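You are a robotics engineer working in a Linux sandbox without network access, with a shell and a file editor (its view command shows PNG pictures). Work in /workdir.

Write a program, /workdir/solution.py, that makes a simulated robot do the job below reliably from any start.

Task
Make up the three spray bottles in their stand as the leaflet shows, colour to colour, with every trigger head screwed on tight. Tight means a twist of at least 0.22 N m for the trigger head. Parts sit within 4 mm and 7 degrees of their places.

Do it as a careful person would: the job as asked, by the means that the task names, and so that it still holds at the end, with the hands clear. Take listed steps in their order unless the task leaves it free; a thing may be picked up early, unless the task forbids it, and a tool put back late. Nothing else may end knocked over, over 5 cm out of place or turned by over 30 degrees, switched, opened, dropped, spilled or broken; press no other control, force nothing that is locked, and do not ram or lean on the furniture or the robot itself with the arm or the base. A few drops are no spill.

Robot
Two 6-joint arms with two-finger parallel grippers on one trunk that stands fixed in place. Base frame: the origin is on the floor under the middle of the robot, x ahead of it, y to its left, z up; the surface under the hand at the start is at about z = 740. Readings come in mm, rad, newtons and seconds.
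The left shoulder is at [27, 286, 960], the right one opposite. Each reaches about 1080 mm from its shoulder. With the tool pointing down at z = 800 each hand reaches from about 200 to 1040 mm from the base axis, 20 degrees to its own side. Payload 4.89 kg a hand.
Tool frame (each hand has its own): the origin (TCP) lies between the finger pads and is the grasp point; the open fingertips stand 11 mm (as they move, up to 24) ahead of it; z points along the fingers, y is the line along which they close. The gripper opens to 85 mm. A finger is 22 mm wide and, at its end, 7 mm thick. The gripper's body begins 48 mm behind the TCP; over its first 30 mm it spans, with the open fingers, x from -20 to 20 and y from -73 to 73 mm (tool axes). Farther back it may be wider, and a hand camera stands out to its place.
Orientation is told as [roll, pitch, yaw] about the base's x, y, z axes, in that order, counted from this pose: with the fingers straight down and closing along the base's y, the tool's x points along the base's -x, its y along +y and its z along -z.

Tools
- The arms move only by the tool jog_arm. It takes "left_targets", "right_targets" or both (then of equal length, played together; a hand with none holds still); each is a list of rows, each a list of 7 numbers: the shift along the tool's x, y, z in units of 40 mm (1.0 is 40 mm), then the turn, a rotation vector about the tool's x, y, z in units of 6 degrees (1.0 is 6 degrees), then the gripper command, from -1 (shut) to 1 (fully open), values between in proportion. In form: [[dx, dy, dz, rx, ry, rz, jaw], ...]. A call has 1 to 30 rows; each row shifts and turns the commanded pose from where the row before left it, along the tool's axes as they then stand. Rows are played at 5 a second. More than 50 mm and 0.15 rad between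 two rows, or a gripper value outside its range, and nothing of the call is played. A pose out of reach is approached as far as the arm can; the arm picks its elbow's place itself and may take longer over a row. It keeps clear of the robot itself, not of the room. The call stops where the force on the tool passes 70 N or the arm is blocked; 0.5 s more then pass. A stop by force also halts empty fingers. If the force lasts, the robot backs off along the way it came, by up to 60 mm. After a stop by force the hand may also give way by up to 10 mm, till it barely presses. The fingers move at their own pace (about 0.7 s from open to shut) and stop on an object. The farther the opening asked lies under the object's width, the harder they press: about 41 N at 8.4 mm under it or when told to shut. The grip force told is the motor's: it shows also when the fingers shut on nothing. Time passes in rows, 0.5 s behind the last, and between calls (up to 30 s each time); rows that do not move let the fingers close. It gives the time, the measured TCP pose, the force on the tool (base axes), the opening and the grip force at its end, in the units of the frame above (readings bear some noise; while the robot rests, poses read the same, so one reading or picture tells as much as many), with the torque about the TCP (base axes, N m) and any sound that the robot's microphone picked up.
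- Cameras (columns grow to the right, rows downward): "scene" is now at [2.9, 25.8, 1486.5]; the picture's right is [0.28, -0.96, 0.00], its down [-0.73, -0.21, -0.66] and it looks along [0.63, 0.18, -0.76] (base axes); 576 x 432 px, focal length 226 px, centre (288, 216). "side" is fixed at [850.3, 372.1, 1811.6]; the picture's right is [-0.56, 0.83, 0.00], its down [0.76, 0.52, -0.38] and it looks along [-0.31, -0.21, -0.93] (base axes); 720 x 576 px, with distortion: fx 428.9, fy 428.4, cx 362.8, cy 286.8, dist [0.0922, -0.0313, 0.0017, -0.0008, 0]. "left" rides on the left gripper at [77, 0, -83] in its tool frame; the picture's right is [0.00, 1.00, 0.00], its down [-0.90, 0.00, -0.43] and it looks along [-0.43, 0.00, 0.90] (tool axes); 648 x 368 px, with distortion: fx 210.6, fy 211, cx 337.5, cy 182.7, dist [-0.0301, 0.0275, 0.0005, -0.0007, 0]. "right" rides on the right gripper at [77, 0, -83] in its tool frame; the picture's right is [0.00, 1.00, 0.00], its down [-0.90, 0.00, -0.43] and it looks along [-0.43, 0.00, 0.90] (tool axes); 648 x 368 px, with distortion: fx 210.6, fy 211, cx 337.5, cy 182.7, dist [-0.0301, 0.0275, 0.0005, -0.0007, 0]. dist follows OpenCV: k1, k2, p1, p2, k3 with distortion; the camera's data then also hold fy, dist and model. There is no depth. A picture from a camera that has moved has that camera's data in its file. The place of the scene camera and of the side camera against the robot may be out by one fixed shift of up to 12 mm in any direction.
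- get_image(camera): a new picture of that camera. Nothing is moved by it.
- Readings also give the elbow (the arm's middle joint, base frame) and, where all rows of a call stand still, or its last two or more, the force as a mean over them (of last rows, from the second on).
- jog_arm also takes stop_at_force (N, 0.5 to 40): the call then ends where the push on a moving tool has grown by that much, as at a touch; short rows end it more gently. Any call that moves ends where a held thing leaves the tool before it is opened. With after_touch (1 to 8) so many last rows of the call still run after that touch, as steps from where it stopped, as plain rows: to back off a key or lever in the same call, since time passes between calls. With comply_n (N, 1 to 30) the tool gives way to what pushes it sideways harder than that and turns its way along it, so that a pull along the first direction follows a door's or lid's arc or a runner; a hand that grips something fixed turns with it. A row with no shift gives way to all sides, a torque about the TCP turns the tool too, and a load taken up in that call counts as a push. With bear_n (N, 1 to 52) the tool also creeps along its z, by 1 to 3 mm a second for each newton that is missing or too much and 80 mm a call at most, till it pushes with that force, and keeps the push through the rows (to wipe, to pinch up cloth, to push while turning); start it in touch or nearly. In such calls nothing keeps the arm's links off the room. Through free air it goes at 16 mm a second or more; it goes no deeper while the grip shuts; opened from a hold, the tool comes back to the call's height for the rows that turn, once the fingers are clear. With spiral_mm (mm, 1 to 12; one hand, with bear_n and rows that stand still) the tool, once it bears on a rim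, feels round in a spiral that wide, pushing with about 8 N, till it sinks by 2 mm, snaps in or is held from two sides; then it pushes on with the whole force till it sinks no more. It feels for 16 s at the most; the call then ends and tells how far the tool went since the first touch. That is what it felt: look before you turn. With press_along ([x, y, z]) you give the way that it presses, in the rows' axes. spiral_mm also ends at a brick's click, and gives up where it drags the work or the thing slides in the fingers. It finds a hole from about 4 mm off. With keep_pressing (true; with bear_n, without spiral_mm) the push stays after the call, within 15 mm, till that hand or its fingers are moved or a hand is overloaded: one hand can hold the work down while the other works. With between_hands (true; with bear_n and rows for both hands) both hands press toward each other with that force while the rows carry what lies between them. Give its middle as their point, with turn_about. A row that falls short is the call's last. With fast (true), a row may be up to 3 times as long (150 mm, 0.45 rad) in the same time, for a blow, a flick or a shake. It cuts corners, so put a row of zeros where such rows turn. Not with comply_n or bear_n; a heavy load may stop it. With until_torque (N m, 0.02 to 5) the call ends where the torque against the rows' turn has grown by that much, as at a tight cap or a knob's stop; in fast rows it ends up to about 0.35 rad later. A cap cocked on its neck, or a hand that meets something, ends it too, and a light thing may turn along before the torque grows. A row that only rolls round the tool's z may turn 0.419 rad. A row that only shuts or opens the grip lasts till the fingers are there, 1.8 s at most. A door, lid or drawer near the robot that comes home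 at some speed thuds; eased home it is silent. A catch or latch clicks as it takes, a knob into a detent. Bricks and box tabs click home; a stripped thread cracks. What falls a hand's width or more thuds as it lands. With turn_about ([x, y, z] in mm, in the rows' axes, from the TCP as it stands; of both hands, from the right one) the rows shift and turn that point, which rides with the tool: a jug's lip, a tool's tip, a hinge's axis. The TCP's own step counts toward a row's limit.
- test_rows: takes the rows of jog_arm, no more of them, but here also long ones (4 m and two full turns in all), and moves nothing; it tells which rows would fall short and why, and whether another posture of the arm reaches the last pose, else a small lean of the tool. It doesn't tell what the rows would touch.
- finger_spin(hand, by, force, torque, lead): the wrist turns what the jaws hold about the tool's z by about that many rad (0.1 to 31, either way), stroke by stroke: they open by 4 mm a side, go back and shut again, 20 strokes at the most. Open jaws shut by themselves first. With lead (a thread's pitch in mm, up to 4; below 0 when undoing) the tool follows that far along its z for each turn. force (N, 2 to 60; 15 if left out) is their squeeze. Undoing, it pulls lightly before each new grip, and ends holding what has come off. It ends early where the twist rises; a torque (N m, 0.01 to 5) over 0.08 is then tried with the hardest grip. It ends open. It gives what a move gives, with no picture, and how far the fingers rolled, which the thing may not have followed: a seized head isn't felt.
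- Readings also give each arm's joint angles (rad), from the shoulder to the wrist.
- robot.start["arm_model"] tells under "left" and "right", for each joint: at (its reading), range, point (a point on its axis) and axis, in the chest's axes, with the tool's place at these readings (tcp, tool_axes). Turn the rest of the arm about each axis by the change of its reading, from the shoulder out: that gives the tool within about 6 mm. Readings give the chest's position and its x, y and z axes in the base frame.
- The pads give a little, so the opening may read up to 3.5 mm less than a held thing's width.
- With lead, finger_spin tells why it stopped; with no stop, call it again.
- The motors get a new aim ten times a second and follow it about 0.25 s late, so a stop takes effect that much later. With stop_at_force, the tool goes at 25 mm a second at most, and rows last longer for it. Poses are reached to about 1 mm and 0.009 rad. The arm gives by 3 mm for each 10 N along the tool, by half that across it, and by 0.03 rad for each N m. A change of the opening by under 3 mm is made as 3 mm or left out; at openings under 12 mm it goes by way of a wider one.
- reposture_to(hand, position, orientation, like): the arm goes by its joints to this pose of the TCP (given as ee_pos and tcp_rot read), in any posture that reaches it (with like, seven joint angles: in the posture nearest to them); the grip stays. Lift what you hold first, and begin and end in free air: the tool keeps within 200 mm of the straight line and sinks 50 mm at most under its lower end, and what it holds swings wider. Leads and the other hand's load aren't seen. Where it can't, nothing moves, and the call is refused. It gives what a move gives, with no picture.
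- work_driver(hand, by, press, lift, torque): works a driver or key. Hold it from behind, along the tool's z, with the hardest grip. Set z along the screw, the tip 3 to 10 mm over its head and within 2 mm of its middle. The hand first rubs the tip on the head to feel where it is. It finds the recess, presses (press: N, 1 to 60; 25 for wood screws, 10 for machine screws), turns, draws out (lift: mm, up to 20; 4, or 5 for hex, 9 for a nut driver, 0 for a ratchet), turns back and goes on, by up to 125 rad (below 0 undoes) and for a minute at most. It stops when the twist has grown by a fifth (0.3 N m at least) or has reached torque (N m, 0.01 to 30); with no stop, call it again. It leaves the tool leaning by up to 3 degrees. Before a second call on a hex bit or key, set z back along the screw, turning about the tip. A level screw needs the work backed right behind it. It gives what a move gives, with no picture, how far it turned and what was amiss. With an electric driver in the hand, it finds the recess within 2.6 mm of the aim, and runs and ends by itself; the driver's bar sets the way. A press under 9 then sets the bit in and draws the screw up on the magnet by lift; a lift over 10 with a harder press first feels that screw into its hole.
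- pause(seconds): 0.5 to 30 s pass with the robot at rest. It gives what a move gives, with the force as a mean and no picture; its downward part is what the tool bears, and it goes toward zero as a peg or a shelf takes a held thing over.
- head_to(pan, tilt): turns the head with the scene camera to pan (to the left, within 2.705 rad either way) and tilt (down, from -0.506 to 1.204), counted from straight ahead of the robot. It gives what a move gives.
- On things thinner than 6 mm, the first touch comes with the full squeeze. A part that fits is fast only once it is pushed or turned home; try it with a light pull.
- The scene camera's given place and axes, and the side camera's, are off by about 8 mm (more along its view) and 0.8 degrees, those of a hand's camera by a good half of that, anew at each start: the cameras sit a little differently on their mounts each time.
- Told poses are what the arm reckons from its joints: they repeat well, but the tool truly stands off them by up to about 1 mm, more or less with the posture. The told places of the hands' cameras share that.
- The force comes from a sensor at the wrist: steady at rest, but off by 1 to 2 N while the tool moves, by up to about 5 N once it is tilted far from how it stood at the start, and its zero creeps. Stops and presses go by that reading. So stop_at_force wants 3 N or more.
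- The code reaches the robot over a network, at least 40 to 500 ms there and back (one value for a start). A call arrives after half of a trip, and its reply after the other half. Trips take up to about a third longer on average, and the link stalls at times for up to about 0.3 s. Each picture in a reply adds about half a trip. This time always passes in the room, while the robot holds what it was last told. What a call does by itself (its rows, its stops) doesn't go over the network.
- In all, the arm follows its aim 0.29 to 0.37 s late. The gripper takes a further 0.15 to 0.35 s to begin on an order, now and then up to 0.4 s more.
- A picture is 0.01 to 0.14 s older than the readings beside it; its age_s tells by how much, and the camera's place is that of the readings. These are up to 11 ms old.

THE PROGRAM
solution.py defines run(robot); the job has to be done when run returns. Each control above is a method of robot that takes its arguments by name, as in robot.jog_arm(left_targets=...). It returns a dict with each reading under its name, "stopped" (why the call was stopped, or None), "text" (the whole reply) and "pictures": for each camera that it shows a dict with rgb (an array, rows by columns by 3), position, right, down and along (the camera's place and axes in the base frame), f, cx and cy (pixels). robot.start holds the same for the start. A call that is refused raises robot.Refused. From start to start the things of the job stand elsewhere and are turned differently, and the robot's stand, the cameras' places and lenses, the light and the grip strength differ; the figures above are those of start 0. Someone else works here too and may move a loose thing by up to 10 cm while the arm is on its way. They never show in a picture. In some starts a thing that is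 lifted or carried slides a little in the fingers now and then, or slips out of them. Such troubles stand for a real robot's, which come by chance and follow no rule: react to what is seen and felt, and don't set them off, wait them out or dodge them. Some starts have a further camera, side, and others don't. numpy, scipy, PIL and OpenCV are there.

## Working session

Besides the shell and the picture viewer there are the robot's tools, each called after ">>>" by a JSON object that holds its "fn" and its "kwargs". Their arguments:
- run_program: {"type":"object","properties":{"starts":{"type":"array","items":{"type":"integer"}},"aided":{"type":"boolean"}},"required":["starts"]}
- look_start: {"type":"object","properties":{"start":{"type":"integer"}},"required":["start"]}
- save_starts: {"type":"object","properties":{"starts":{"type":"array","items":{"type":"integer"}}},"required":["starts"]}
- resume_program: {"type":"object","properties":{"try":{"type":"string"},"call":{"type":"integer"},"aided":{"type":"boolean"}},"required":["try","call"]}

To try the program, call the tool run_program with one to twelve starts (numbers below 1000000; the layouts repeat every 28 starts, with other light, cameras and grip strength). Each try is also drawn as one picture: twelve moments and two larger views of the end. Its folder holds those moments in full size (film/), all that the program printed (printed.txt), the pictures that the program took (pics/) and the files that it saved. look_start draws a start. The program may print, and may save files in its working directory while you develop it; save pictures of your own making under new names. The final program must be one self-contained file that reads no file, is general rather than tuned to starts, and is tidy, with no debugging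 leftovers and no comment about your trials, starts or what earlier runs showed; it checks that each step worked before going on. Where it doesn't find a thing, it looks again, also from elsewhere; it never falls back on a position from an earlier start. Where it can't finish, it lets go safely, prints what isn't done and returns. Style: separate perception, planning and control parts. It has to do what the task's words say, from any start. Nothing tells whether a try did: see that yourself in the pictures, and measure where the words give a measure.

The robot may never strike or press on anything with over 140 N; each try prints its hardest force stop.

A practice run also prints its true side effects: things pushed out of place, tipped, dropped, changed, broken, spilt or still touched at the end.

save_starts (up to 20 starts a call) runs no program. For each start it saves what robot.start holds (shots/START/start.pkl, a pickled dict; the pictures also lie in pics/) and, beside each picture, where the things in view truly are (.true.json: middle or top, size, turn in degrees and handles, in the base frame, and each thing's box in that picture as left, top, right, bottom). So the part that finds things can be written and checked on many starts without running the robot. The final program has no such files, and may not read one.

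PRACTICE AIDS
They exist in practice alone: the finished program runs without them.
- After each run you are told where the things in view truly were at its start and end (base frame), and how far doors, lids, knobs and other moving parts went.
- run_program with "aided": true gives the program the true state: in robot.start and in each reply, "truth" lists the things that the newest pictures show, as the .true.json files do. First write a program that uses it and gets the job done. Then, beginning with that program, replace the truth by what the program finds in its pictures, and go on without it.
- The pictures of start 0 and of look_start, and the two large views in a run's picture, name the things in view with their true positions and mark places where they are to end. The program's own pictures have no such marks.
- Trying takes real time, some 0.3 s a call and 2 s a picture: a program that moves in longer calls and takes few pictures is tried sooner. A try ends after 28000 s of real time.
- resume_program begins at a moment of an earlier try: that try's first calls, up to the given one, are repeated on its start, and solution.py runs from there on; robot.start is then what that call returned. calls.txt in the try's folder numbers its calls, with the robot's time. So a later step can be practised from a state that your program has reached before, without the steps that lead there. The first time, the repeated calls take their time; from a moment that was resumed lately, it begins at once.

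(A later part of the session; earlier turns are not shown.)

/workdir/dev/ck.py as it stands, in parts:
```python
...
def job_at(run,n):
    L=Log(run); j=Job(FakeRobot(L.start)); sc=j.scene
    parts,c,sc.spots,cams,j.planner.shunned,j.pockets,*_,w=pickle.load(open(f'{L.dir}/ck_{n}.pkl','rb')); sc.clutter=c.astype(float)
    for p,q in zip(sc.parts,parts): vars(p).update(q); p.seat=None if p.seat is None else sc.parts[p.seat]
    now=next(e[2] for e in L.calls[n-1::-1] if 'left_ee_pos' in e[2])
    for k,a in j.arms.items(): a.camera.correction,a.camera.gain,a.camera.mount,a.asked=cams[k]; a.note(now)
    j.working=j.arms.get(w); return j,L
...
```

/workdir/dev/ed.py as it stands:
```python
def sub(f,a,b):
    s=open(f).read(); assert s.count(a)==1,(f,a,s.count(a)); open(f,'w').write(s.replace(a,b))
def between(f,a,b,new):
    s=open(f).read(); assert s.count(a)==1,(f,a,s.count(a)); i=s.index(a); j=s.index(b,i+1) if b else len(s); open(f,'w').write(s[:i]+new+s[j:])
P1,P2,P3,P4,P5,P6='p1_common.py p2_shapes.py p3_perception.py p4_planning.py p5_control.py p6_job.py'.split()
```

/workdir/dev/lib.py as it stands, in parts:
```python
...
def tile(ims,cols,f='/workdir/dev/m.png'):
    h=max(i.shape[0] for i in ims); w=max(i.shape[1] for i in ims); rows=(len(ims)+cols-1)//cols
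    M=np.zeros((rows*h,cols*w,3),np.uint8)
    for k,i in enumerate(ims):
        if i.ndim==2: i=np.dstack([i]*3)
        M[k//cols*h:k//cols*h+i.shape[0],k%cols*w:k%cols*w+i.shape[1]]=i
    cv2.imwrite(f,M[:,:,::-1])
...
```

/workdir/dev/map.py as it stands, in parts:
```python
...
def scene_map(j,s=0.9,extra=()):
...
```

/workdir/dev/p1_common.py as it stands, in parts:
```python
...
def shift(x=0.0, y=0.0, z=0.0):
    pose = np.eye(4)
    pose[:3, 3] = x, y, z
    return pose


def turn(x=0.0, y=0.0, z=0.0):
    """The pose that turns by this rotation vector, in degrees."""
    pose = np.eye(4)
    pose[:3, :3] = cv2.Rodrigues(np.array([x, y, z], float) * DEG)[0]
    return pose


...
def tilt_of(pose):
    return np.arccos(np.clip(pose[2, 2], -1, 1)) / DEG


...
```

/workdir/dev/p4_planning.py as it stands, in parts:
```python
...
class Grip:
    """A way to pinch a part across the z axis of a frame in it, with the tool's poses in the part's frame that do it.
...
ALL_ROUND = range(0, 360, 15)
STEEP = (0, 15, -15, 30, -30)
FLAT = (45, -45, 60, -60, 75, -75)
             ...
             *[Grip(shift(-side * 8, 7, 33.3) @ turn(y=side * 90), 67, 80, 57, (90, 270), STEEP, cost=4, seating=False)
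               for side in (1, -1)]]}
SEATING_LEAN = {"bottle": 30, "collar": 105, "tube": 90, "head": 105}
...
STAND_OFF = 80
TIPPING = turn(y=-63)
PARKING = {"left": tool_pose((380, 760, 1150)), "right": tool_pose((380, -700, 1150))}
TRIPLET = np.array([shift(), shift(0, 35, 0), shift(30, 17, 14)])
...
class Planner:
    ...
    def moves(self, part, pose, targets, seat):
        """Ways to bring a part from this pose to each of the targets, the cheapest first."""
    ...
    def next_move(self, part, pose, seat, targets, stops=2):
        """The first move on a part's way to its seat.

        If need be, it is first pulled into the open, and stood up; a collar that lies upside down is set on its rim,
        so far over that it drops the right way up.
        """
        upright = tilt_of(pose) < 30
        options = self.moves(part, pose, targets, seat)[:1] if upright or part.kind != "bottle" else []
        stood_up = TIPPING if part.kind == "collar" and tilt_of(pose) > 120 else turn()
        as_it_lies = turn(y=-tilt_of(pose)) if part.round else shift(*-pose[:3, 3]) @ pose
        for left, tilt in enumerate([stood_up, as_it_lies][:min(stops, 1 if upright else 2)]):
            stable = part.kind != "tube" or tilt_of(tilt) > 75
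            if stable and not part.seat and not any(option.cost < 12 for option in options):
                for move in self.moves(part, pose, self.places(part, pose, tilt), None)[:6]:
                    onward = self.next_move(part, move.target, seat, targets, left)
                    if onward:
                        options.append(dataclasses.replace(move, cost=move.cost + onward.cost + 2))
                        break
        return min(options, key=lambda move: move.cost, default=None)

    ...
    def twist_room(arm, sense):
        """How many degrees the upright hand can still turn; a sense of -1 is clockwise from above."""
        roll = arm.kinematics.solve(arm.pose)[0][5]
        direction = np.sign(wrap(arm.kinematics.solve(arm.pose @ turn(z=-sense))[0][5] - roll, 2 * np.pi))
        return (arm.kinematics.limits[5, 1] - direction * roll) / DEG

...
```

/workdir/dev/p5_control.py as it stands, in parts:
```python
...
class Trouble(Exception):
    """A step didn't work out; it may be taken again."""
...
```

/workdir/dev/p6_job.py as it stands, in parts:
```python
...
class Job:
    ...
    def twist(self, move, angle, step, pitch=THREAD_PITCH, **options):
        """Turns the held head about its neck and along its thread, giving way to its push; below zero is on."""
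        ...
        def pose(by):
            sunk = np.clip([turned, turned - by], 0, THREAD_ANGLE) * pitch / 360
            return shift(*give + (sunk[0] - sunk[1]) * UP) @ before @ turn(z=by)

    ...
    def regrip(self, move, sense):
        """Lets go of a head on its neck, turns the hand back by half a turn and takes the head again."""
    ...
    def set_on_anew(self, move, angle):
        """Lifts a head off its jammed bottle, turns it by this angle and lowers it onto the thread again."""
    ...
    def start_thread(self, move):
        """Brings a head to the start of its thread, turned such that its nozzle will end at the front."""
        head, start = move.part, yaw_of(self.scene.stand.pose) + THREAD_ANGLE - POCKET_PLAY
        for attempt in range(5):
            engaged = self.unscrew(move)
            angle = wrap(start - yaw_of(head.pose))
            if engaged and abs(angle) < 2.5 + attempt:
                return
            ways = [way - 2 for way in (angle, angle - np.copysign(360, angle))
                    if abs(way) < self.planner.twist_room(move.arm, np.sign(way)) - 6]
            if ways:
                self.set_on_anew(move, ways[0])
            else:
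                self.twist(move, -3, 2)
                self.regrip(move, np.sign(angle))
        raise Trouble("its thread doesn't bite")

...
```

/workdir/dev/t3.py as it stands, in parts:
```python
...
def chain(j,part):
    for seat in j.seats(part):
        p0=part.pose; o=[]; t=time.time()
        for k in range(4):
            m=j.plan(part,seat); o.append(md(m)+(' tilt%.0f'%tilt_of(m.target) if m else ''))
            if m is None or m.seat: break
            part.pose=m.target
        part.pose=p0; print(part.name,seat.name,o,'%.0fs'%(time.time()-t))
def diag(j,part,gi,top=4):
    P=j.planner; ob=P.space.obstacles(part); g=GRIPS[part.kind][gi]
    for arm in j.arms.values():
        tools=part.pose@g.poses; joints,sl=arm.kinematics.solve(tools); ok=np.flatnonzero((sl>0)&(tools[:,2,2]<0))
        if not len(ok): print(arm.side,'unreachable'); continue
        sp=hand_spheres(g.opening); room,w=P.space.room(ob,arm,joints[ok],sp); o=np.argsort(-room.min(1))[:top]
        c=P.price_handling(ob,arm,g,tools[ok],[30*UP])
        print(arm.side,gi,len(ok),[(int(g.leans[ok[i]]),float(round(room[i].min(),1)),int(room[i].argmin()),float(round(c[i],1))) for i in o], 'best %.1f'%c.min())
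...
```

>>> {"fn": "run_program", "kwargs": {"starts": [39,55,40,33,34,31,35], "aided": true}}

```text
start 39: the program ran to its end; ended at 1523 s after 865 calls; force stops 0; side effects: none; picture: runs/029_start39/film.png
truly, at the start (base frame, mm): bottle stand middle [525.0, 111.0, 763.0], turned -93.0 degrees; washroom refill bottle middle [485.0, 455.0, 834.0], turned -90.0 degrees; warning collar middle [360.0, 304.0, 752.0], turned 163.0 degrees; dip tube middle [406.0, -287.0, 835.0], turned -93.0 degrees; glass refill bottle middle [616.0, 195.0, 826.0], turned 91.0 degrees; warning collar middle [587.0, 322.0, 753.0], turned -164.0 degrees; dip tube middle [501.0, -292.0, 835.0], turned -93.0 degrees; counter refill bottle middle [583.0, 641.0, 772.0], turned -154.0 degrees; warning collar middle [347.0, 377.0, 753.0], turned 106.0 degrees; dip tube middle [596.0, -298.0, 835.0], turned -93.0 degrees; trigger head middle [318.0, -314.0, 760.0], turned 174.0 degrees; trigger head middle [402.0, 170.0, 757.0], turned 45.0 degrees; trigger head middle [460.0, -226.0, 765.0], turned 0.0 degrees; spray leaflet middle [767.0, 116.0, 873.0], turned -94.0 degrees; cistern block box middle [610.0, -385.0, 781.0], turned -86.0 degrees; trigger board middle [504.0, -232.0, 764.0], turned -93.0 degrees
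truly, at the end (base frame, mm): bottle stand middle [525.0, 111.0, 763.0], turned -93.0 degrees; washroom refill bottle middle [530.0, 225.0, 839.0], turned -94.0 degrees; warning collar middle [525.0, 110.0, 899.0], turned 148.0 degrees; dip tube middle [526.0, 110.0, 854.0], turned -55.0 degrees; glass refill bottle middle [525.0, 110.0, 839.0], turned 87.0 degrees; warning collar middle [519.0, -4.0, 899.0], turned 174.0 degrees; dip tube middle [529.0, 226.0, 854.0], turned -65.0 degrees; counter refill bottle middle [519.0, -4.0, 839.0], turned 87.0 degrees; warning collar middle [530.0, 226.0, 899.0], turned 88.0 degrees; dip tube middle [518.0, -4.0, 854.0], turned -39.0 degrees; trigger head middle [514.0, 226.0, 940.0], turned -91.0 degrees; trigger head middle [508.0, 111.0, 940.0], turned -93.0 degrees; trigger head middle [502.0, -3.0, 940.0], turned -93.0 degrees; bleach ticket middle [532.0, 722.0, 771.0], turned -90.0 degrees; bathroom cleaner ticket middle [536.0, 818.0, 771.0], turned -90.0 degrees; toilet cleaner ticket middle [584.0, 723.0, 771.0], turned -90.0 degrees
truly, parts that move: yellow display tray left inner wall turns from 90 (shut) to 0 (open) degrees: 0 at the start, 0 to 0 on the way, 0 at the end; yellow display tray front wall turns from 90 (shut) to 0 (open) degrees: 0 at the start, 0 to 0 on the way, 0 at the end; yellow display tray left front ear turns from 90 (shut) to 0 (open) degrees: 0 at the start, 0 to 0 on the way, 0 at the end
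865 All three bottles are made up.
calls 865 robot s 1523 real s 2298

start 55: the program ran to its end; ended at 1782 s after 887 calls; force stops 0; side effects: none; picture: runs/029_start55/film.png
truly, at the start (base frame, mm): bottle stand middle [499.0, 228.0, 763.0], turned -91.0 degrees; washroom refill bottle middle [435.0, 555.0, 834.0], turned -90.0 degrees; warning collar middle [398.0, 172.0, 745.0], turned -81.0 degrees; dip tube middle [309.0, -173.0, 835.0], turned -96.0 degrees; glass refill bottle middle [687.0, 460.0, 773.0], turned -122.0 degrees; warning collar middle [401.0, 264.0, 745.0], turned 66.0 degrees; dip tube middle [403.0, -184.0, 835.0], turned -96.0 degrees; counter refill bottle middle [400.0, 726.0, 762.0], turned -149.0 degrees; warning collar middle [253.0, 461.0, 745.0], turned -82.0 degrees; dip tube middle [498.0, -194.0, 835.0], turned -96.0 degrees; trigger head middle [593.0, -166.0, 760.0], turned -31.0 degrees; trigger head middle [270.0, 6.0, 759.0], turned 84.0 degrees; trigger head middle [438.0, -98.0, 782.0], turned -168.0 degrees; spray leaflet middle [755.0, 239.0, 873.0], turned -86.0 degrees; cistern block box middle [560.0, -285.0, 781.0], turned -86.0 degrees; cistern block box middle [650.0, -280.0, 781.0], turned -96.0 degrees
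truly, at the end (base frame, mm): bottle stand middle [499.0, 228.0, 763.0], turned -91.0 degrees; washroom refill bottle middle [500.0, 343.0, 839.0], turned -93.0 degrees; warning collar middle [498.0, 112.0, 899.0], turned -89.0 degrees; dip tube middle [499.0, 229.0, 854.0], turned -30.0 degrees; glass refill bottle middle [500.0, 229.0, 839.0], turned -92.0 degrees; warning collar middle [499.0, 229.0, 899.0], turned 62.0 degrees; dip tube middle [496.0, 113.0, 854.0], turned -89.0 degrees; counter refill bottle middle [497.0, 112.0, 839.0], turned 88.0 degrees; warning collar middle [501.0, 344.0, 899.0], turned -101.0 degrees; dip tube middle [500.0, 343.0, 854.0], turned -48.0 degrees; trigger head middle [484.0, 343.0, 940.0], turned -89.0 degrees; trigger head middle [483.0, 229.0, 940.0], turned -91.0 degrees; trigger head middle [481.0, 112.0, 940.0], turned -90.0 degrees; bleach ticket middle [486.0, 822.0, 771.0], turned -90.0 degrees; toilet cleaner ticket middle [534.0, 822.0, 771.0], turned -90.0 degrees; small floor cleaner bottle middle [616.0, 840.0, 829.0], turned -100.0 degrees
truly, parts that move: yellow display tray left front ear turns from 90 (shut) to 0 (open) degrees: 0 at the start, 0 to 0 on the way, 0 at the end; yellow display tray left inner wall turns from 90 (shut) to 0 (open) degrees: 0 at the start, 0 to 0 on the way, 0 at the end; yellow display tray right front ear turns from 90 (shut) to 0 (open) degrees: 0 at the start, 0 to 0 on the way, 0 at the end; yellow display tray front wall turns from 90 (shut) to 0 (open) degrees: 0 at the start, 0 to 0 on the way, 0 at the end
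887 All three bottles are made up.
calls 887 robot s 1782 real s 2658

start 40: the program ran to its end; ended at 1295 s after 800 calls; force stops 0; side effects: none; picture: runs/029_start40/film.png
truly, at the start (base frame, mm): bottle stand middle [509.0, 214.0, 763.0], turned -93.0 degrees; washroom refill bottle middle [435.0, 555.0, 834.0], turned -90.0 degrees; warning collar middle [329.0, 402.0, 751.0], turned 129.0 degrees; dip tube middle [301.0, -151.0, 835.0], turned -91.0 degrees; glass refill bottle middle [696.0, 515.0, 762.0], turned 127.0 degrees; warning collar middle [277.0, 546.0, 752.0], turned 99.0 degrees; dip tube middle [396.0, -152.0, 835.0], turned -91.0 degrees; counter refill bottle middle [663.0, 578.0, 826.0], turned 18.0 degrees; warning collar middle [359.0, 205.0, 745.0], turned -106.0 degrees; dip tube middle [491.0, -154.0, 835.0], turned -91.0 degrees; trigger head middle [513.0, -52.0, 782.0], turned 1.0 degrees; trigger head middle [265.0, 42.0, 758.0], turned 63.0 degrees; trigger head middle [438.0, -30.0, 765.0], turned -149.0 degrees; cistern block box middle [650.0, -280.0, 781.0], turned -96.0 degrees; cistern block box middle [560.0, -285.0, 781.0], turned -86.0 degrees; yellow display tray left inner wall middle [605.0, -381.0, 741.0], turned to 0.0 degrees (shut 90.0, open 0.0)
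truly, at the end (base frame, mm): bottle stand middle [509.0, 214.0, 763.0], turned -93.0 degrees; washroom refill bottle middle [515.0, 328.0, 839.0], turned -94.0 degrees; warning collar middle [509.0, 213.0, 899.0], turned 115.0 degrees; dip tube middle [510.0, 214.0, 854.0], turned -48.0 degrees; glass refill bottle middle [510.0, 213.0, 839.0], turned -93.0 degrees; warning collar middle [505.0, 98.0, 899.0], turned 123.0 degrees; dip tube middle [504.0, 99.0, 854.0], turned -68.0 degrees; counter refill bottle middle [504.0, 98.0, 839.0], turned -93.0 degrees; warning collar middle [515.0, 327.0, 899.0], turned -94.0 degrees; dip tube middle [515.0, 328.0, 854.0], turned -46.0 degrees; trigger head middle [498.0, 329.0, 940.0], turned -92.0 degrees; trigger head middle [493.0, 214.0, 940.0], turned -93.0 degrees; trigger head middle [488.0, 99.0, 940.0], turned -92.0 degrees; bleach ticket middle [486.0, 822.0, 771.0], turned -90.0 degrees; toilet cleaner ticket middle [534.0, 822.0, 771.0], turned -90.0 degrees; small floor cleaner bottle middle [616.0, 840.0, 829.0], turned -100.0 degrees
truly, parts that move: yellow display tray left inner wall turns from 90 (shut) to 0 (open) degrees: 0 at the start, 0 to 0 on the way, 0 at the end; yellow display tray left front ear turns from 90 (shut) to 0 (open) degrees: 0 at the start, 0 to 0 on the way, 0 at the end; yellow display tray front wall turns from 90 (shut) to 0 (open) degrees: 0 at the start, 0 to 0 on the way, 0 at the end; yellow display tray right front ear turns from 90 (shut) to 0 (open) degrees: 0 at the start, 0 to 0 on the way, 0 at the end
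800 All three bottles are made up.
calls 800 robot s 1295 real s 2068

start 33: the program ran to its end; ended at 2730 s after 1374 calls; force stops 0; side effects: none; picture: runs/029_start33/film.png
truly, at the start (base frame, mm): bottle stand middle [509.0, 220.0, 763.0], turned -92.0 degrees; washroom refill bottle middle [435.0, 555.0, 834.0], turned -90.0 degrees; warning collar middle [276.0, 538.0, 751.0], turned -93.0 degrees; dip tube middle [343.0, -193.0, 835.0], turned -89.0 degrees; glass refill bottle middle [571.0, 471.0, 834.0], turned -32.0 degrees; warning collar middle [278.0, 420.0, 751.0], turned -162.0 degrees; dip tube middle [438.0, -190.0, 835.0], turned -89.0 degrees; counter refill bottle middle [364.0, 194.0, 826.0], turned 172.0 degrees; warning collar middle [271.0, 605.0, 750.0], turned -78.0 degrees; dip tube middle [533.0, -188.0, 835.0], turned -89.0 degrees; trigger head middle [633.0, -171.0, 757.0], turned -29.0 degrees; trigger head middle [295.0, -31.0, 762.0], turned 115.0 degrees; trigger head middle [436.0, -84.0, 782.0], turned -179.0 degrees; cistern block box middle [650.0, -280.0, 781.0], turned -96.0 degrees; cistern block box middle [560.0, -285.0, 781.0], turned -86.0 degrees; spray leaflet middle [734.0, 172.0, 873.0], turned -98.0 degrees
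truly, at the end (base frame, mm): bottle stand middle [509.0, 220.0, 763.0], turned -92.0 degrees; washroom refill bottle middle [513.0, 335.0, 839.0], turned -89.0 degrees; warning collar middle [504.0, 106.0, 899.0], turned -105.0 degrees; dip tube middle [513.0, 336.0, 854.0], turned -29.0 degrees; glass refill bottle middle [509.0, 219.0, 839.0], turned -92.0 degrees; warning collar middle [513.0, 336.0, 899.0], turned -97.0 degrees; dip tube middle [506.0, 105.0, 854.0], turned -65.0 degrees; counter refill bottle middle [505.0, 105.0, 839.0], turned 86.0 degrees; warning collar middle [510.0, 220.0, 899.0], turned -168.0 degrees; dip tube middle [509.0, 220.0, 854.0], turned -60.0 degrees; trigger head middle [530.0, 335.0, 946.0], turned 88.0 degrees; trigger head middle [295.0, -31.0, 762.0], turned 115.0 degrees; trigger head middle [489.0, 105.0, 940.0], turned -90.0 degrees; bleach ticket middle [486.0, 822.0, 771.0], turned -90.0 degrees; toilet cleaner ticket middle [534.0, 822.0, 771.0], turned -90.0 degrees; small floor cleaner bottle middle [616.0, 840.0, 829.0], turned -100.0 degrees
truly, parts that move: yellow display tray left inner wall turns from 90 (shut) to 0 (open) degrees: 0 at the start, 0 to 0 on the way, 0 at the end; yellow display tray left front ear turns from 90 (shut) to 0 (open) degrees: 0 at the start, 0 to 0 on the way, 0 at the end; yellow display tray left back ear turns from 90 (shut) to 0 (open) degrees: 0 at the start, 0 to 0 on the way, 0 at the end; yellow display tray front wall turns from 90 (shut) to 0 (open) degrees: 0 at the start, 0 to 0 on the way, 0 at the end; yellow display tray right front ear turns from 90 (shut) to 0 (open) degrees: 0 at the start, 0 to 0 on the way, 0 at the end
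701 red head: its thread doesn't bite; trying again
775 red head: its thread doesn't bite; trying again
849 red head: its thread doesn't bite; trying again
924 red head: its thread doesn't bite; trying again
998 red head: its thread doesn't bite; trying again
1072 red head: its thread doesn't bite; trying again
1147 red head: its thread doesn't bite; trying again
1221 red head: its thread doesn't bite; trying again
1296 red head: its thread doesn't bite; trying again
1370 red head: its thread doesn't bite; trying again
1372 Giving up: the heads could not all be fitted
1374 Not done: red head, blue head
calls 1374 robot s 2730 real s 3514

start 34: the program ran to its end; ended at 1260 s after 800 calls; force stops 0; side effects: none; picture: runs/029_start34/film.png
truly, at the start (base frame, mm): bottle stand middle [541.0, 118.0, 763.0], turned 100.0 degrees; washroom refill bottle middle [485.0, 455.0, 834.0], turned -90.0 degrees; warning collar middle [407.0, 197.0, 745.0], turned 175.0 degrees; dip tube middle [379.0, -272.0, 835.0], turned -94.0 degrees; glass refill bottle middle [808.0, 481.0, 826.0], turned -159.0 degrees; warning collar middle [429.0, 538.0, 745.0], turned 104.0 degrees; dip tube middle [474.0, -279.0, 835.0], turned -94.0 degrees; counter refill bottle middle [316.0, 265.0, 826.0], turned -79.0 degrees; warning collar middle [525.0, 536.0, 745.0], turned -43.0 degrees; dip tube middle [569.0, -286.0, 835.0], turned -94.0 degrees; trigger head middle [301.0, 19.0, 757.0], turned 163.0 degrees; trigger head middle [672.0, -258.0, 757.0], turned 116.0 degrees; trigger head middle [482.0, -173.0, 782.0], turned 176.0 degrees; cistern block box middle [610.0, -385.0, 781.0], turned -86.0 degrees; cistern block box middle [700.0, -380.0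, 781.0], turned -96.0 degrees; yellow display tray left front ear middle [561.0, -539.0, 741.0], turned to 0.0 degrees (shut 90.0, open 0.0)
truly, at the end (base frame, mm): bottle stand middle [541.0, 118.0, 763.0], turned 100.0 degrees; washroom refill bottle middle [561.0, 5.0, 839.0], turned -81.0 degrees; warning collar middle [562.0, 6.0, 899.0], turned 156.0 degrees; dip tube middle [562.0, 6.0, 854.0], turned -77.0 degrees; glass refill bottle middle [541.0, 117.0, 839.0], turned 100.0 degrees; warning collar middle [521.0, 231.0, 899.0], turned 69.0 degrees; dip tube middle [522.0, 231.0, 854.0], turned -70.0 degrees; counter refill bottle middle [522.0, 231.0, 839.0], turned -81.0 degrees; warning collar middle [542.0, 118.0, 899.0], turned -91.0 degrees; dip tube middle [541.0, 118.0, 854.0], turned -54.0 degrees; trigger head middle [577.0, 8.0, 940.0], turned 99.0 degrees; trigger head middle [714.0, -206.0, 773.0], turned -146.0 degrees; trigger head middle [539.0, 234.0, 940.0], turned 99.0 degrees; bleach ticket middle [536.0, 722.0, 771.0], turned -90.0 degrees; bathroom cleaner ticket middle [536.0, 818.0, 771.0], turned -90.0 degrees; toilet cleaner ticket middle [584.0, 722.0, 771.0], turned -90.0 degrees
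truly, parts that move: yellow display tray left front ear turns from 90 (shut) to 0 (open) degrees: 0 at the start, 0 to 0 on the way, 0 at the end; yellow display tray left inner wall turns from 90 (shut) to 0 (open) degrees: 0 at the start, 0 to 0 on the way, 0 at the end; yellow display tray front wall turns from 90 (shut) to 0 (open) degrees: 0 at the start, 0 to 0 on the way, 0 at the end
704 blue head: it slipped out of the fingers; trying again
741 blue head: no room to take it; trying again
748 blue head: no room to take it; trying again
755 blue head: no room to take it; trying again
762 blue head: no room to take it; trying again
769 blue head: no room to take it; trying again
777 blue head: no room to take it; trying again
784 blue head: no room to take it; trying again
791 blue head: no room to take it; trying again
798 blue head: no room to take it; trying again
798 Giving up: the heads could not all be fitted
800 Not done: blue head
calls 800 robot s 1260 real s 1924

start 31: the program ran to its end; ended at 1423 s after 815 calls; force stops 0; side effects: none; picture: runs/029_start31/film.png
truly, at the start (base frame, mm): bottle stand middle [540.0, 154.0, 763.0], turned -90.0 degrees; washroom refill bottle middle [485.0, 505.0, 834.0], turned -90.0 degrees; warning collar middle [442.0, 314.0, 745.0], turned -135.0 degrees; dip tube middle [381.0, -236.0, 835.0], turned -87.0 degrees; glass refill bottle middle [695.0, 586.0, 826.0], turned -176.0 degrees; warning collar middle [407.0, 174.0, 745.0], turned -94.0 degrees; dip tube middle [476.0, -231.0, 835.0], turned -87.0 degrees; counter refill bottle middle [300.0, 264.0, 826.0], turned -27.0 degrees; warning collar middle [551.0, 369.0, 753.0], turned 150.0 degrees; dip tube middle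 [571.0, -227.0, 835.0], turned -87.0 degrees; trigger head middle [644.0, -140.0, 757.0], turned 41.0 degrees; trigger head middle [307.0, -230.0, 759.0], turned -177.0 degrees; trigger head middle [484.0, -160.0, 782.0], turned -75.0 degrees; cistern block box middle [610.0, -335.0, 781.0], turned -86.0 degrees; yellow display tray left outer wall middle [655.0, -490.0, 741.0], turned to 0.0 degrees (shut 90.0, open 0.0); yellow display tray left front ear middle [561.0, -489.0, 741.0], turned to 0.0 degrees (shut 90.0, open 0.0)
truly, at the end (base frame, mm): bottle stand middle [540.0, 154.0, 763.0], turned -90.0 degrees; washroom refill bottle middle [541.0, 270.0, 839.0], turned -92.0 degrees; warning collar middle [541.0, 154.0, 899.0], turned -157.0 degrees; dip tube middle [540.0, 38.0, 854.0], turned -61.0 degrees; glass refill bottle middle [541.0, 155.0, 839.0], turned 89.0 degrees; warning collar middle [539.0, 39.0, 899.0], turned -119.0 degrees; dip tube middle [541.0, 155.0, 854.0], turned -57.0 degrees; counter refill bottle middle [539.0, 39.0, 839.0], turned -91.0 degrees; warning collar middle [542.0, 271.0, 899.0], turned 150.0 degrees; dip tube middle [541.0, 271.0, 854.0], turned -41.0 degrees; trigger head middle [525.0, 270.0, 940.0], turned -89.0 degrees; trigger head middle [525.0, 155.0, 940.0], turned -89.0 degrees; trigger head middle [523.0, 39.0, 940.0], turned -90.0 degrees; bleach ticket middle [536.0, 772.0, 771.0], turned -90.0 degrees; bathroom cleaner ticket middle [536.0, 868.0, 771.0], turned -90.0 degrees; toilet cleaner ticket middle [584.0, 772.0, 771.0], turned -90.0 degrees
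truly, parts that move: yellow display tray left outer wall turns from 90 (shut) to 0 (open) degrees: 0 at the start, 0 to 0 on the way, 0 at the end; yellow display tray left front ear turns from 90 (shut) to 0 (open) degrees: 0 at the start, 0 to 0 on the way, 0 at the end; yellow display tray left inner wall turns from 90 (shut) to 0 (open) degrees: 0 at the start, 0 to 0 on the way, 0 at the end; yellow display tray front wall turns from 90 (shut) to 0 (open) degrees: 0 at the start, 0 to 0 on the way, 0 at the end; yellow display tray right front ear turns from 90 (shut) to 0 (open) degrees: 0 at the start, 0 to 0 on the way, 0 at the end
815 All three bottles are made up.
calls 815 robot s 1423 real s 2223

start 35: the program ran to its end; ended at 1701 s after 1018 calls; force stops 0; side effects: none; picture: runs/029_start35/film.png
truly, at the start (base frame, mm): bottle stand middle [484.0, 70.0, 763.0], turned -91.0 degrees; washroom refill bottle middle [470.0, 396.0, 834.0], turned -90.0 degrees; warning collar middle [376.0, 81.0, 745.0], turned -28.0 degrees; dip tube middle [377.0, -303.0, 835.0], turned -87.0 degrees; glass refill bottle middle [710.0, 421.0, 762.0], turned -83.0 degrees; warning collar middle [373.0, 162.0, 745.0], turned -42.0 degrees; dip tube middle [473.0, -297.0, 835.0], turned -87.0 degrees; counter refill bottle middle [418.0, 294.0, 834.0], turned 138.0 degrees; warning collar middle [394.0, 484.0, 745.0], turned -159.0 degrees; dip tube middle [567.0, -291.0, 835.0], turned -87.0 degrees; trigger head middle [369.0, -387.0, 757.0], turned -103.0 degrees; trigger head middle [286.0, -173.0, 760.0], turned -148.0 degrees; trigger head middle [466.0, -191.0, 782.0], turned -177.0 degrees; spray leaflet middle [775.0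, 23.0, 873.0], turned -79.0 degrees; cistern block box middle [610.0, -435.0, 781.0], turned -86.0 degrees; cistern block box middle [700.0, -430.0, 781.0], turned -96.0 degrees
truly, at the end (base frame, mm): bottle stand middle [484.0, 70.0, 763.0], turned -91.0 degrees; washroom refill bottle middle [485.0, 184.0, 839.0], turned -92.0 degrees; warning collar middle [482.0, -46.0, 899.0], turned -42.0 degrees; dip tube middle [486.0, 184.0, 854.0], turned -60.0 degrees; glass refill bottle middle [484.0, 70.0, 839.0], turned -90.0 degrees; warning collar middle [485.0, 70.0, 899.0], turned -55.0 degrees; dip tube middle [482.0, -47.0, 854.0], turned -67.0 degrees; counter refill bottle middle [482.0, -46.0, 839.0], turned 88.0 degrees; warning collar middle [485.0, 185.0, 899.0], turned 157.0 degrees; dip tube middle [484.0, 69.0, 854.0], turned -62.0 degrees; trigger head middle [468.0, 185.0, 940.0], turned -91.0 degrees; trigger head middle [468.0, 71.0, 940.0], turned -92.0 degrees; trigger head middle [466.0, -46.0, 940.0], turned -90.0 degrees; bathroom cleaner ticket middle [536.0, 768.0, 771.0], turned -90.0 degrees; bleach ticket middle [536.0, 672.0, 771.0], turned -90.0 degrees; floor cleaner ticket middle [584.0, 768.0, 771.0], turned -90.0 degrees
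truly, parts that move: yellow display tray left inner wall turns from 90 (shut) to 0 (open) degrees: 0 at the start, 0 to 0 on the way, 0 at the end; yellow display tray front wall turns from 90 (shut) to 0 (open) degrees: 0 at the start, 0 to 0 on the way, 0 at the end; yellow display tray left front ear turns from 90 (shut) to 0 (open) degrees: 0 at the start, 0 to 0 on the way, 0 at the end
347 blue bottle: it doesn't go in; trying again
782 red head: it slipped out of the fingers; trying again
1018 All three bottles are made up.
calls 1018 robot s 1701 real s 2537
```

```bash
cd /workdir; awk '$1>=590 && $1<=715' runs/029_start33/dbg.txt | grep -v "still\| frame " | cut -c1-150 | grep -v "jog.*stop_at" | tail -75
```

```text
606 947  seat red bottle True 0.52 [515.  334.1 839.9] y89 t0 err [1.  0.1 0.9] (y-93 t0)
614 957  held 0.60 0.71 (22 fits) d [-0.2  0.2 -0.4] [ 0.  -0.1  0. ] [ 529.   330.5 1013.7] y79 t0 err [-0.   0.5 -0.3] (y78 t1)
620 974  put o 34.8 rel target [-1.   0.6 -1.5]
623 976  sits True 0.50 [530.1 332.  946.9] y82 t0 err [ 0.1 -1.   0.9] (y81 t0)
623 976 CK red head
631 985 close red head True 0.76 0.75 [530.5 332.5 946. ] y81 t0 err [ 0.5 -0.5  0. ] (y81 t0)
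631 985 PICK red head left g0 L0 cost 0.0 -> red bottle 
643 1007   twist 1.2 yaw 82.3 turned -1.4 Tz -0.020 F [-0.2 -0.1  0.2] dz 0.3 o 28.1
644 1008   twist 1.2 yaw 83.3 turned -2.3 Tz -0.020 F [-0.4 -0.1  0.3] dz 0.3 o 28.1
645 1009   twist 1.2 yaw 84.3 turned -3.3 Tz 0.000 F [-0.9  0.   0.5] dz 0.3 o 28.1
646 1010   twist 1.2 yaw 85.9 turned -4.9 Tz -0.020 F [-0.5 -0.5 -0.1] dz 0.4 o 28.1
647 1011   twist 1.2 yaw 86.8 turned -5.8 Tz -0.030 F [-0.3 -0.1  0.4] dz 0.4 o 28.1
648 1012   twist 1.2 yaw 88.0 turned -7.0 Tz -0.020 F [-0.4  0.2 -0.1] dz 0.4 o 28.1
649 1013   twist 1.2 yaw 89.2 turned -8.2 Tz -0.040 F [-0.7  0.2 -0.1] dz 0.4 o 28.1
650 1014   twist 1.2 yaw 90.0 turned -9.0 Tz -0.300 F [-0.4 -1.   0.1] dz 0.4 o 28.1
651 1015   twist -3.0 yaw 87.7 turned 2.3 Tz 0.010 F [-0.5 -0.5  0.4] dz 0.4 o 28.1
660 1044   twist 1.2 yaw 89.0 turned 1.0 Tz -0.020 F [ 0.7 -0.4 -0.4] dz -0.1 o 28.1
661 1045   twist 1.2 yaw 89.8 turned 0.2 Tz -0.140 F [0.1 0.2 0.1] dz -0.2 o 28.1
662 1046   twist 1.2 yaw 90.6 turned -0.6 Tz -0.410 F [-0.3 -0.2  0. ] dz -0.2 o 28.1
663 1047   twist -3.0 yaw 88.5 turned 2.1 Tz 0.020 F [-0.5 -0.7 -0.3] dz -0.2 o 28.1
672 1076   twist 1.2 yaw 89.8 turned 0.7 Tz -0.030 F [0.1 0.3 0.1] dz -0.0 o 28.1
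673 1077   twist 1.2 yaw 90.4 turned 0.2 Tz -0.220 F [0.1 0.2 0. ] dz -0.0 o 28.1
674 1078   twist 1.2 yaw 91.2 turned -0.6 Tz -0.560 F [-0.1  0.1  0. ] dz -0.0 o 28.1
675 1080   twist -3.0 yaw 89.4 turned 1.8 Tz 0.000 F [0.2 0.1 0.2] dz 0.0 o 28.1
684 1108   twist 1.2 yaw 90.4 turned 0.8 Tz -0.210 F [ 0.  -0.5  0.2] dz -0.6 o 28.1
685 1109   twist 1.2 yaw 91.0 turned 0.2 Tz -0.490 F [-0.2 -0.3  0.6] dz -0.5 o 28.1
686 1110   twist -3.0 yaw 89.1 turned 1.8 Tz 0.010 F [0.1 0.1 0.2] dz -0.5 o 28.1
695 1139   twist 1.2 yaw 90.2 turned 0.7 Tz -0.180 F [ 0.2 -0.5  2.5] dz 0.6 o 28.1
696 1140   twist 1.2 yaw 90.9 turned 0.1 Tz -0.470 F [ 0.2 -0.2  0.2] dz 0.5 o 28.1
697 1141   twist -3.0 yaw 89.0 turned 1.9 Tz 0.000 F [-0.1 -0.1 -0.1] dz 0.5 o 28.1
701 1155 !! red head: its thread doesn't bite; trying again
703 1158 CK red head
711 1164 close red head True 0.73 0.72 [529.6 334.7 945.3] y89 t0 err [-0.4 -0.3 -0.7] (y89 t0)
711 1164 PICK red head left g0 L0 cost 0.0 -> red bottle 
```

```bash
cd /workdir; awk '$1>=680 && $1<=750' runs/029_start34/dbg.txt | grep -v "still\|twist" | cut -c1-170; cd dev; cat map.py | head -30
```

```text
687 1139 close blue head True 0.60 [ 673.2 -258.1  757.4] y-40 t92 err [ 1.2 -0.1  0.4] (y116 t94)
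688 1139 PICK blue head right g2 L62 cost 2.8 -> blue bottle 
702 1163   jog r 28 {} [702.2, -251.7, 958.7] yaw 138.9 F [0.9, -0.4, -0.1] Tz -0.02 o 24.0 stopped in row 4 (right hand): the held thing left the tool; 
704 1165 !! blue head: it slipped out of the fingers; trying again
704 1165 FIND blue head [ 685. -257.  946.]
712 1171 take_in missing ['blue head'] 41653
719 1178 take_in missing ['blue head'] 42999
726 1187 take_in missing [] 44201
733 1195 CK blue head
741 1200 close blue head True 0.67 0.66 [ 713.6 -205.8  773.4] y-119 t180 err [-0.4  0.2  0.4] (y-146 t178)
741 1200 !! blue head: no room to take it; trying again
741 1200 CK blue head
748 1206 close blue head True 0.65 0.64 [ 713.5 -205.8  773.4] y-150 t180 err [-0.5  0.2  0.4] (y-146 t178)
748 1206 !! blue head: no room to take it; trying again
748 1206 CK blue head
from ck import *
def scene_map(j,s=0.9,extra=()):
    sc=j.scene; W,H=int(1510*s),int(850*s); im=np.full((H,W,3),255,np.uint8); px=lambda p:(int((950-p[1])*s),int((1000-p[0])*s))
    c=sc.clutter[np.argsort(sc.clutter[:,2])]; col=cv2.applyColorMap(np.clip((c[:,2]-TABLE)*1.3,0,255).astype(np.uint8)[:,None],cv2.COLORMAP_JET)[:,0,::-1]
    for p,k in zip(c,col): cv2.circle(im,px(p),1,tuple(map(int,k)),-1)
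    for p in sc.spots: cv2.circle(im,px(p),3,(0,160,0) if p[2]>42 else (220,160,0) if p[2]>32 else (200,200,200),-1)
    for p in sc.parts:
        if p.pose is not None: cv2.polylines(im,[cv2.convexHull(np.array([px(q) for q in apply(p.pose,p.shape.vertices)]))],True,(255,0,255),1)
    for p in extra: cv2.circle(im,px(p),9,(0,0,0),2)
    return im
if __name__=='__main__':
    j,L=job_at(sys.argv[1],int(sys.argv[2])); c=[c for c in j.scene.parts[1:] if not c.done and c.troubles][0]
    pl=j.planner.places(c,c.pose,turn(y=-65)); tile([scene_map(j,extra=pl[:,:3,3])],1)
    import cProfile,pstats; pr=cProfile.Profile(); pr.enable(); m=j.plan(c,j.seats(c)[0]); pr.disable(); print(md(m),m and tilt_of(m.target)); pstats.Stats(pr).sort_stats('cumtime').print_stats(9)
```

```bash
cd /workdir/dev; python - <<'E'
from ed import *
between(P6,'''            ways = [way - 2 for way in''','''        raise Trouble("its thread doesn't bite")''','''            ways = [way - 2 for way in (angle, angle - np.copysign(360, angle), np.copysign(80, angle))
                    if abs(way) < self.planner.twist_room(move.arm, np.sign(way)) - 6]
            if ways:
                self.set_on_anew(move, ways[0])
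            else:
                self.twist(move, -3, 2)
                self.regrip(move, np.sign(angle))
''')
sub(P6,'''        for attempt in range(5):
            engaged''','''        for attempt in range(7):
            engaged''')
sub(P6,"abs(angle) < 2.5 + attempt:","abs(angle) < 2.5 + attempt / 2:")
sub(P4,'''               for side in (1, -1)]]}''','''               for side in (1, -1)],
             Grip(shift(z=15) @ turn(x=180), 35, 48, 24, ALL_ROUND, STEEP + FLAT, cost=4, seating=False)]}''')
between(P4,'''        If need be, it is first pulled into the open''','''            stable = ''','''        If need be, it is first pulled into the open, and stood up. Of things that lie upside down, a head is laid on
        its side, and a collar is set on its rim, so far over that it drops the right way up.
        """
        upright = tilt_of(pose) < 30
        options = self.moves(part, pose, targets, seat)[:1] if upright or part.kind != "bottle" else []
        righted = TURNED_OVER.get(part.kind, turn()) if tilt_of(pose) > 120 else turn()
        as_it_lies = turn(y=-tilt_of(pose)) if part.round else shift(*-pose[:3, 3]) @ pose
        for left, tilt in enumerate([righted, as_it_lies][:min(stops, 1 if upright else 2)]):
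''')
sub(P4,"TIPPING = turn(y=-63)",'''TIPPING = turn(y=-63)
TURNED_OVER = {"collar": TIPPING, "head": turn(y=94)}''')
E
cat > t4.py <<'E'
from t3 import *
from map import scene_map
j,L=job_at('029_start34',741); c=j.scene.heads['blue']; j.planner.shunned=[]; tile([scene_map(j,0.7)],1); chain(j,c)
for g in (2,7): diag(j,c,g)
E
OMP_NUM_THREADS=1 python t4.py; awk '$1>=215 && $1<=400' ../runs/029_start35/dbg.txt | grep -v "still\|twist" | cut -c1-170
```

```text
blue head blue bottle ['r g7 L150 c11.7 ->[407 -82] tilt94', 'r g2 L61 c3.2 tilt0'] 2s
left unreachable
right 2 2 [(103, -47.5, 53, inf), (103, -47.5, 53, inf)] best inf
left 7 136 [(180, 30.0, 0, 0.4), (165, 30.0, 0, 0.0), (165, 30.0, 0, inf), (165, 30.0, 0, 1.2)] best 0.0
right 7 223 [(180, 30.0, 0, 0.0), (165, 30.0, 0, 0.0), (165, 30.0, 0, 0.1), (150, 30.0, 0, 0.0)] best 0.0
228 331  held 0.48 0.55 (19 fits) d [0.1 0.1 0.1] [0. 0. 0.] [717.9 322.2 880. ] y100 t0 err [-1.1  0.2 -0. ] (y-81 t0)
230 337   jog l 22 {'stop_at_force': 5.0} [703.1, 323.3, 899.7] yaw -5.5 F [-2.7, -1.9, -3.2] Tz 0.24 o 23.9 stopped in row 18 (left hand): the force on the tool changed 
230 337  put o 23.9 rel target [ 1.   0.4 -0.3]
232 340 CK blue bottle
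241 352 close blue bottle True 0.78 0.72 [719.3 322.2 826. ] y98 t0 err [0.3 0.2 0. ] (y-81 t0)
242 352 PICK blue bottle left g0 L0 cost 0.2 -> stand 
260 381  held 0.38 0.42 (19 fits) d [0.1 0.  0.1] [-0.   0.1 -0.1] [483.   69.8 906.2] y89 t0 err [-0.  -0.2  0.2] (y-85 t0)
260 381  seat stand True 0.52 [484.3  69.8 762.4] y-91 t0 err [ 0.3 -0.2 -0.6] (y-91 t0)
262 386   jog l 22 {'stop_at_force': 5.0} [484.0, 69.3, 943.9] yaw -31.0 F [-0.4, -0.5, 0.7] Tz 0.01 o 24.7 stopped in row 13 (left hand): the force on the tool changed 
268 391  held 0.37 0.40 (19 fits) d [-0.   0.1  0. ] [-0.   0.1 -0.1] [484.5  69.8 906.1] y89 t0 err [-0.5 -0.2 -0.9] (y-85 t0)
268 391  seat stand True 0.55 [484.1  69.8 762.4] y-91 t0 err [ 0.1 -0.2 -0.6] (y-91 t0)
276 401  frame 0.41 [-0.9  0.4 -1.1] sight [ 0.47  0.82 -0.34] y [ 0.51  0.86 -0.  ]
276 401  held 0.48 0.52 (19 fits) d [-0.2  0.  -0. ] [-0.  -0.3 -0.3] [485.   69.5 906.1] y90 t0 err [ 1.  -0.5  0.1] (y-85 t1)
280 413   jog l 22 {'stop_at_force': 5.0} [483.7, 69.0, 943.7] yaw -31.5 F [0.1, -0.2, 1.0] Tz -0.05 o 24.7 stopped in row 13 (left hand): the force on the tool changed 
286 417  held 0.36 0.40 (19 fits) d [0.  0.  0.1] [-0.   0.1 -0.1] [482.7  70.5 905.2] y89 t0 err [ 0.7  0.5 -0.8] (y-85 t1)
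286 417  seat stand True 0.55 [484.2  69.7 762.4] y-91 t0 err [ 0.2 -0.3 -0.6] (y-91 t0)
293 427  frame 0.41 [-1.   0.5 -1. ] sight [ 0.47  0.81 -0.34] y [0.52 0.85 0.  ]
293 427  held 0.49 0.53 (19 fits) d [-0.3 -0.  -0.1] [ 0.  -0.2 -0.3] [483.2  70.1 905.2] y90 t0 err [ 1.2 -0.9 -0.8] (y-85 t1)
298 438   jog l 22 {'stop_at_force': 5.0} [489.9, 69.7, 942.8] yaw -31.6 F [-0.4, -0.7, 0.1] Tz 0.02 o 25.2 stopped in row 13 (left hand): the force on the tool changed 
301 444   jog l 23 {'stop_at_force': 5.0} [487.4, 75.1, 946.1] yaw -32.0 F [-0.1, -1.5, 0.5] Tz 0.01 o 24.4 stopped in row 13 (left hand): the force on the tool changed 
304 448   jog l 22 {'stop_at_force': 5.0} [481.3, 75.1, 951.6] yaw -31.9 F [-0.1, -0.1, 0.1] Tz 0.0 o 24.4 stopped in row 10 (left hand): the force on the tool changed 
307 453   jog l 22 {'stop_at_force': 5.0} [477.8, 70.6, 951.8] yaw -31.4 F [0.3, -0.2, 0.8] Tz 0.01 o 24.4 stopped in row 9 (left hand): the force on the tool changed  
310 458   jog l 22 {'stop_at_force': 5.0} [480.5, 64.6, 951.5] yaw -31.8 F [-0.2, -0.3, 0.7] Tz 0.01 o 24.4 stopped in row 9 (left hand): the force on the tool changed  
313 463   jog l 22 {'stop_at_force': 5.0} [485.4, 64.8, 944.2] yaw -31.4 F [0.9, -0.1, 0.5] Tz -0.04 o 24.7 stopped in row 13 (left hand): the force on the tool changed 
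319 467  held 0.26 0.37 (19 fits) d [-0.   0.1 -0. ] [-0.1  0.2 -0.1] [484.8  69.  905.5] y89 t0 err [ 1.8 -1.  -0.5] (y-81 t1)
319 467  seat stand True 0.53 [484.1  69.8 762.4] y-91 t0 err [ 0.1 -0.2 -0.6] (y-91 t0)
326 476  frame 0.39 [-1.   0.5 -1. ] sight [ 0.47  0.81 -0.34] y [ 0.53  0.85 -0.  ]
326 476  held 0.45 0.48 (19 fits) d [ 0.   0.  -0.1] [-0.   0.3 -0.2] [484.5  69.3 905.6] y89 t0 err [ 1.5 -0.7 -0.4] (y-81 t1)
331 487   jog l 22 {'stop_at_force': 5.0} [492.9, 74.9, 952.9] yaw -32.3 F [-0.4, -0.5, 0.8] Tz 0.02 o 23.9 stopped in row 9 (left hand): the force on the tool changed  
334 491   jog l 22 {'stop_at_force': 5.0} [485.4, 80.3, 952.0] yaw -31.9 F [-0.1, -0.5, 1.0] Tz 0.01 o 23.9 stopped in row 9 (left hand): the force on the tool changed  
337 496   jog l 22 {'stop_at_force': 5.0} [475.7, 76.6, 952.1] yaw -31.9 F [0.2, -0.5, 0.2] Tz 0.01 o 23.9 stopped in row 9 (left hand): the force on the tool changed  
340 500   jog l 22 {'stop_at_force': 5.0} [473.7, 66.7, 952.1] yaw -31.9 F [0.0, -0.1, 0.5] Tz 0.01 o 23.9 stopped in row 9 (left hand): the force on the tool changed  
343 505   jog l 22 {'stop_at_force': 5.0} [481.0, 59.5, 950.0] yaw -32.4 F [0.5, 0.2, 0.9] Tz -0.03 o 23.9 stopped in row 10 (left hand): the force on the tool changed 
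346 510   jog l 22 {'stop_at_force': 5.0} [489.2, 61.8, 948.9] yaw -32.0 F [0.0, -0.2, -0.6] Tz 0.03 o 23.9 stopped in row 10 (left hand): the force on the tool changed 
347 511 !! blue bottle: it doesn't go in; trying again
351 517  held 0.25 0.43 (19 fits) d [-1.  -0.3  0.6] [ 0.   3.8 -0.1] [714.4 323.7 880.3] y98 t4 err [-1.6  0.7 -0.7] (y-70 t3)
353 524   jog l 23 {'stop_at_force': 5.0} [717.5, 322.8, 906.9] yaw -23.7 F [-0.2, -0.5, 0.2] Tz 0.01 o 23.9 stopped in row 19 (left hand): the force on the tool changed 
353 524  put o 23.9 rel target [ 0.8  0.5 -0.7]
355 526 CK blue bottle
363 534 close blue bottle True 0.75 0.70 [722.5 322.1 826. ] y109 t0 err [0.5 0.1 0. ] (y-70 t0)
364 534 PICK blue bottle left g0 L0 cost 0.2 -> stand 
382 564  held 0.58 0.67 (19 fits) d [-0.1 -0.3 -0.1] [ 0.1 -0.6 -0.3] [483.   69.1 905.8] y89 t1 err [ 0.   2.1 -0.2] (y-87 t0)
382 564  seat stand True 0.53 [484.2  69.8 762.4] y-90 t0 err [ 0.2 -0.2 -0.6] (y-91 t0)
384 572   jog l 22 {'stop_at_force': 5.0} [484.8, 69.6, 920.5] yaw -90.5 F [-0.4, -0.2, 0.8] Tz 0.01 o 24.4 stopped in row 22 (left hand): the force on the tool changed 
384 572  put o 24.4 rel target [-0.1 -0.3  0.9]
387 575  sits True 0.65 [484.2  69.9 838.7] y90 t0 err [ 0.2  0.9 -0.3] (y-87 t0)
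387 575 FIND collar [520. 150. 740.]
395 581  sits False 0.00 [485.1 184.9 898.6] y90 t0 err [112.1  22.9 153.6] (y-42 t0)
```

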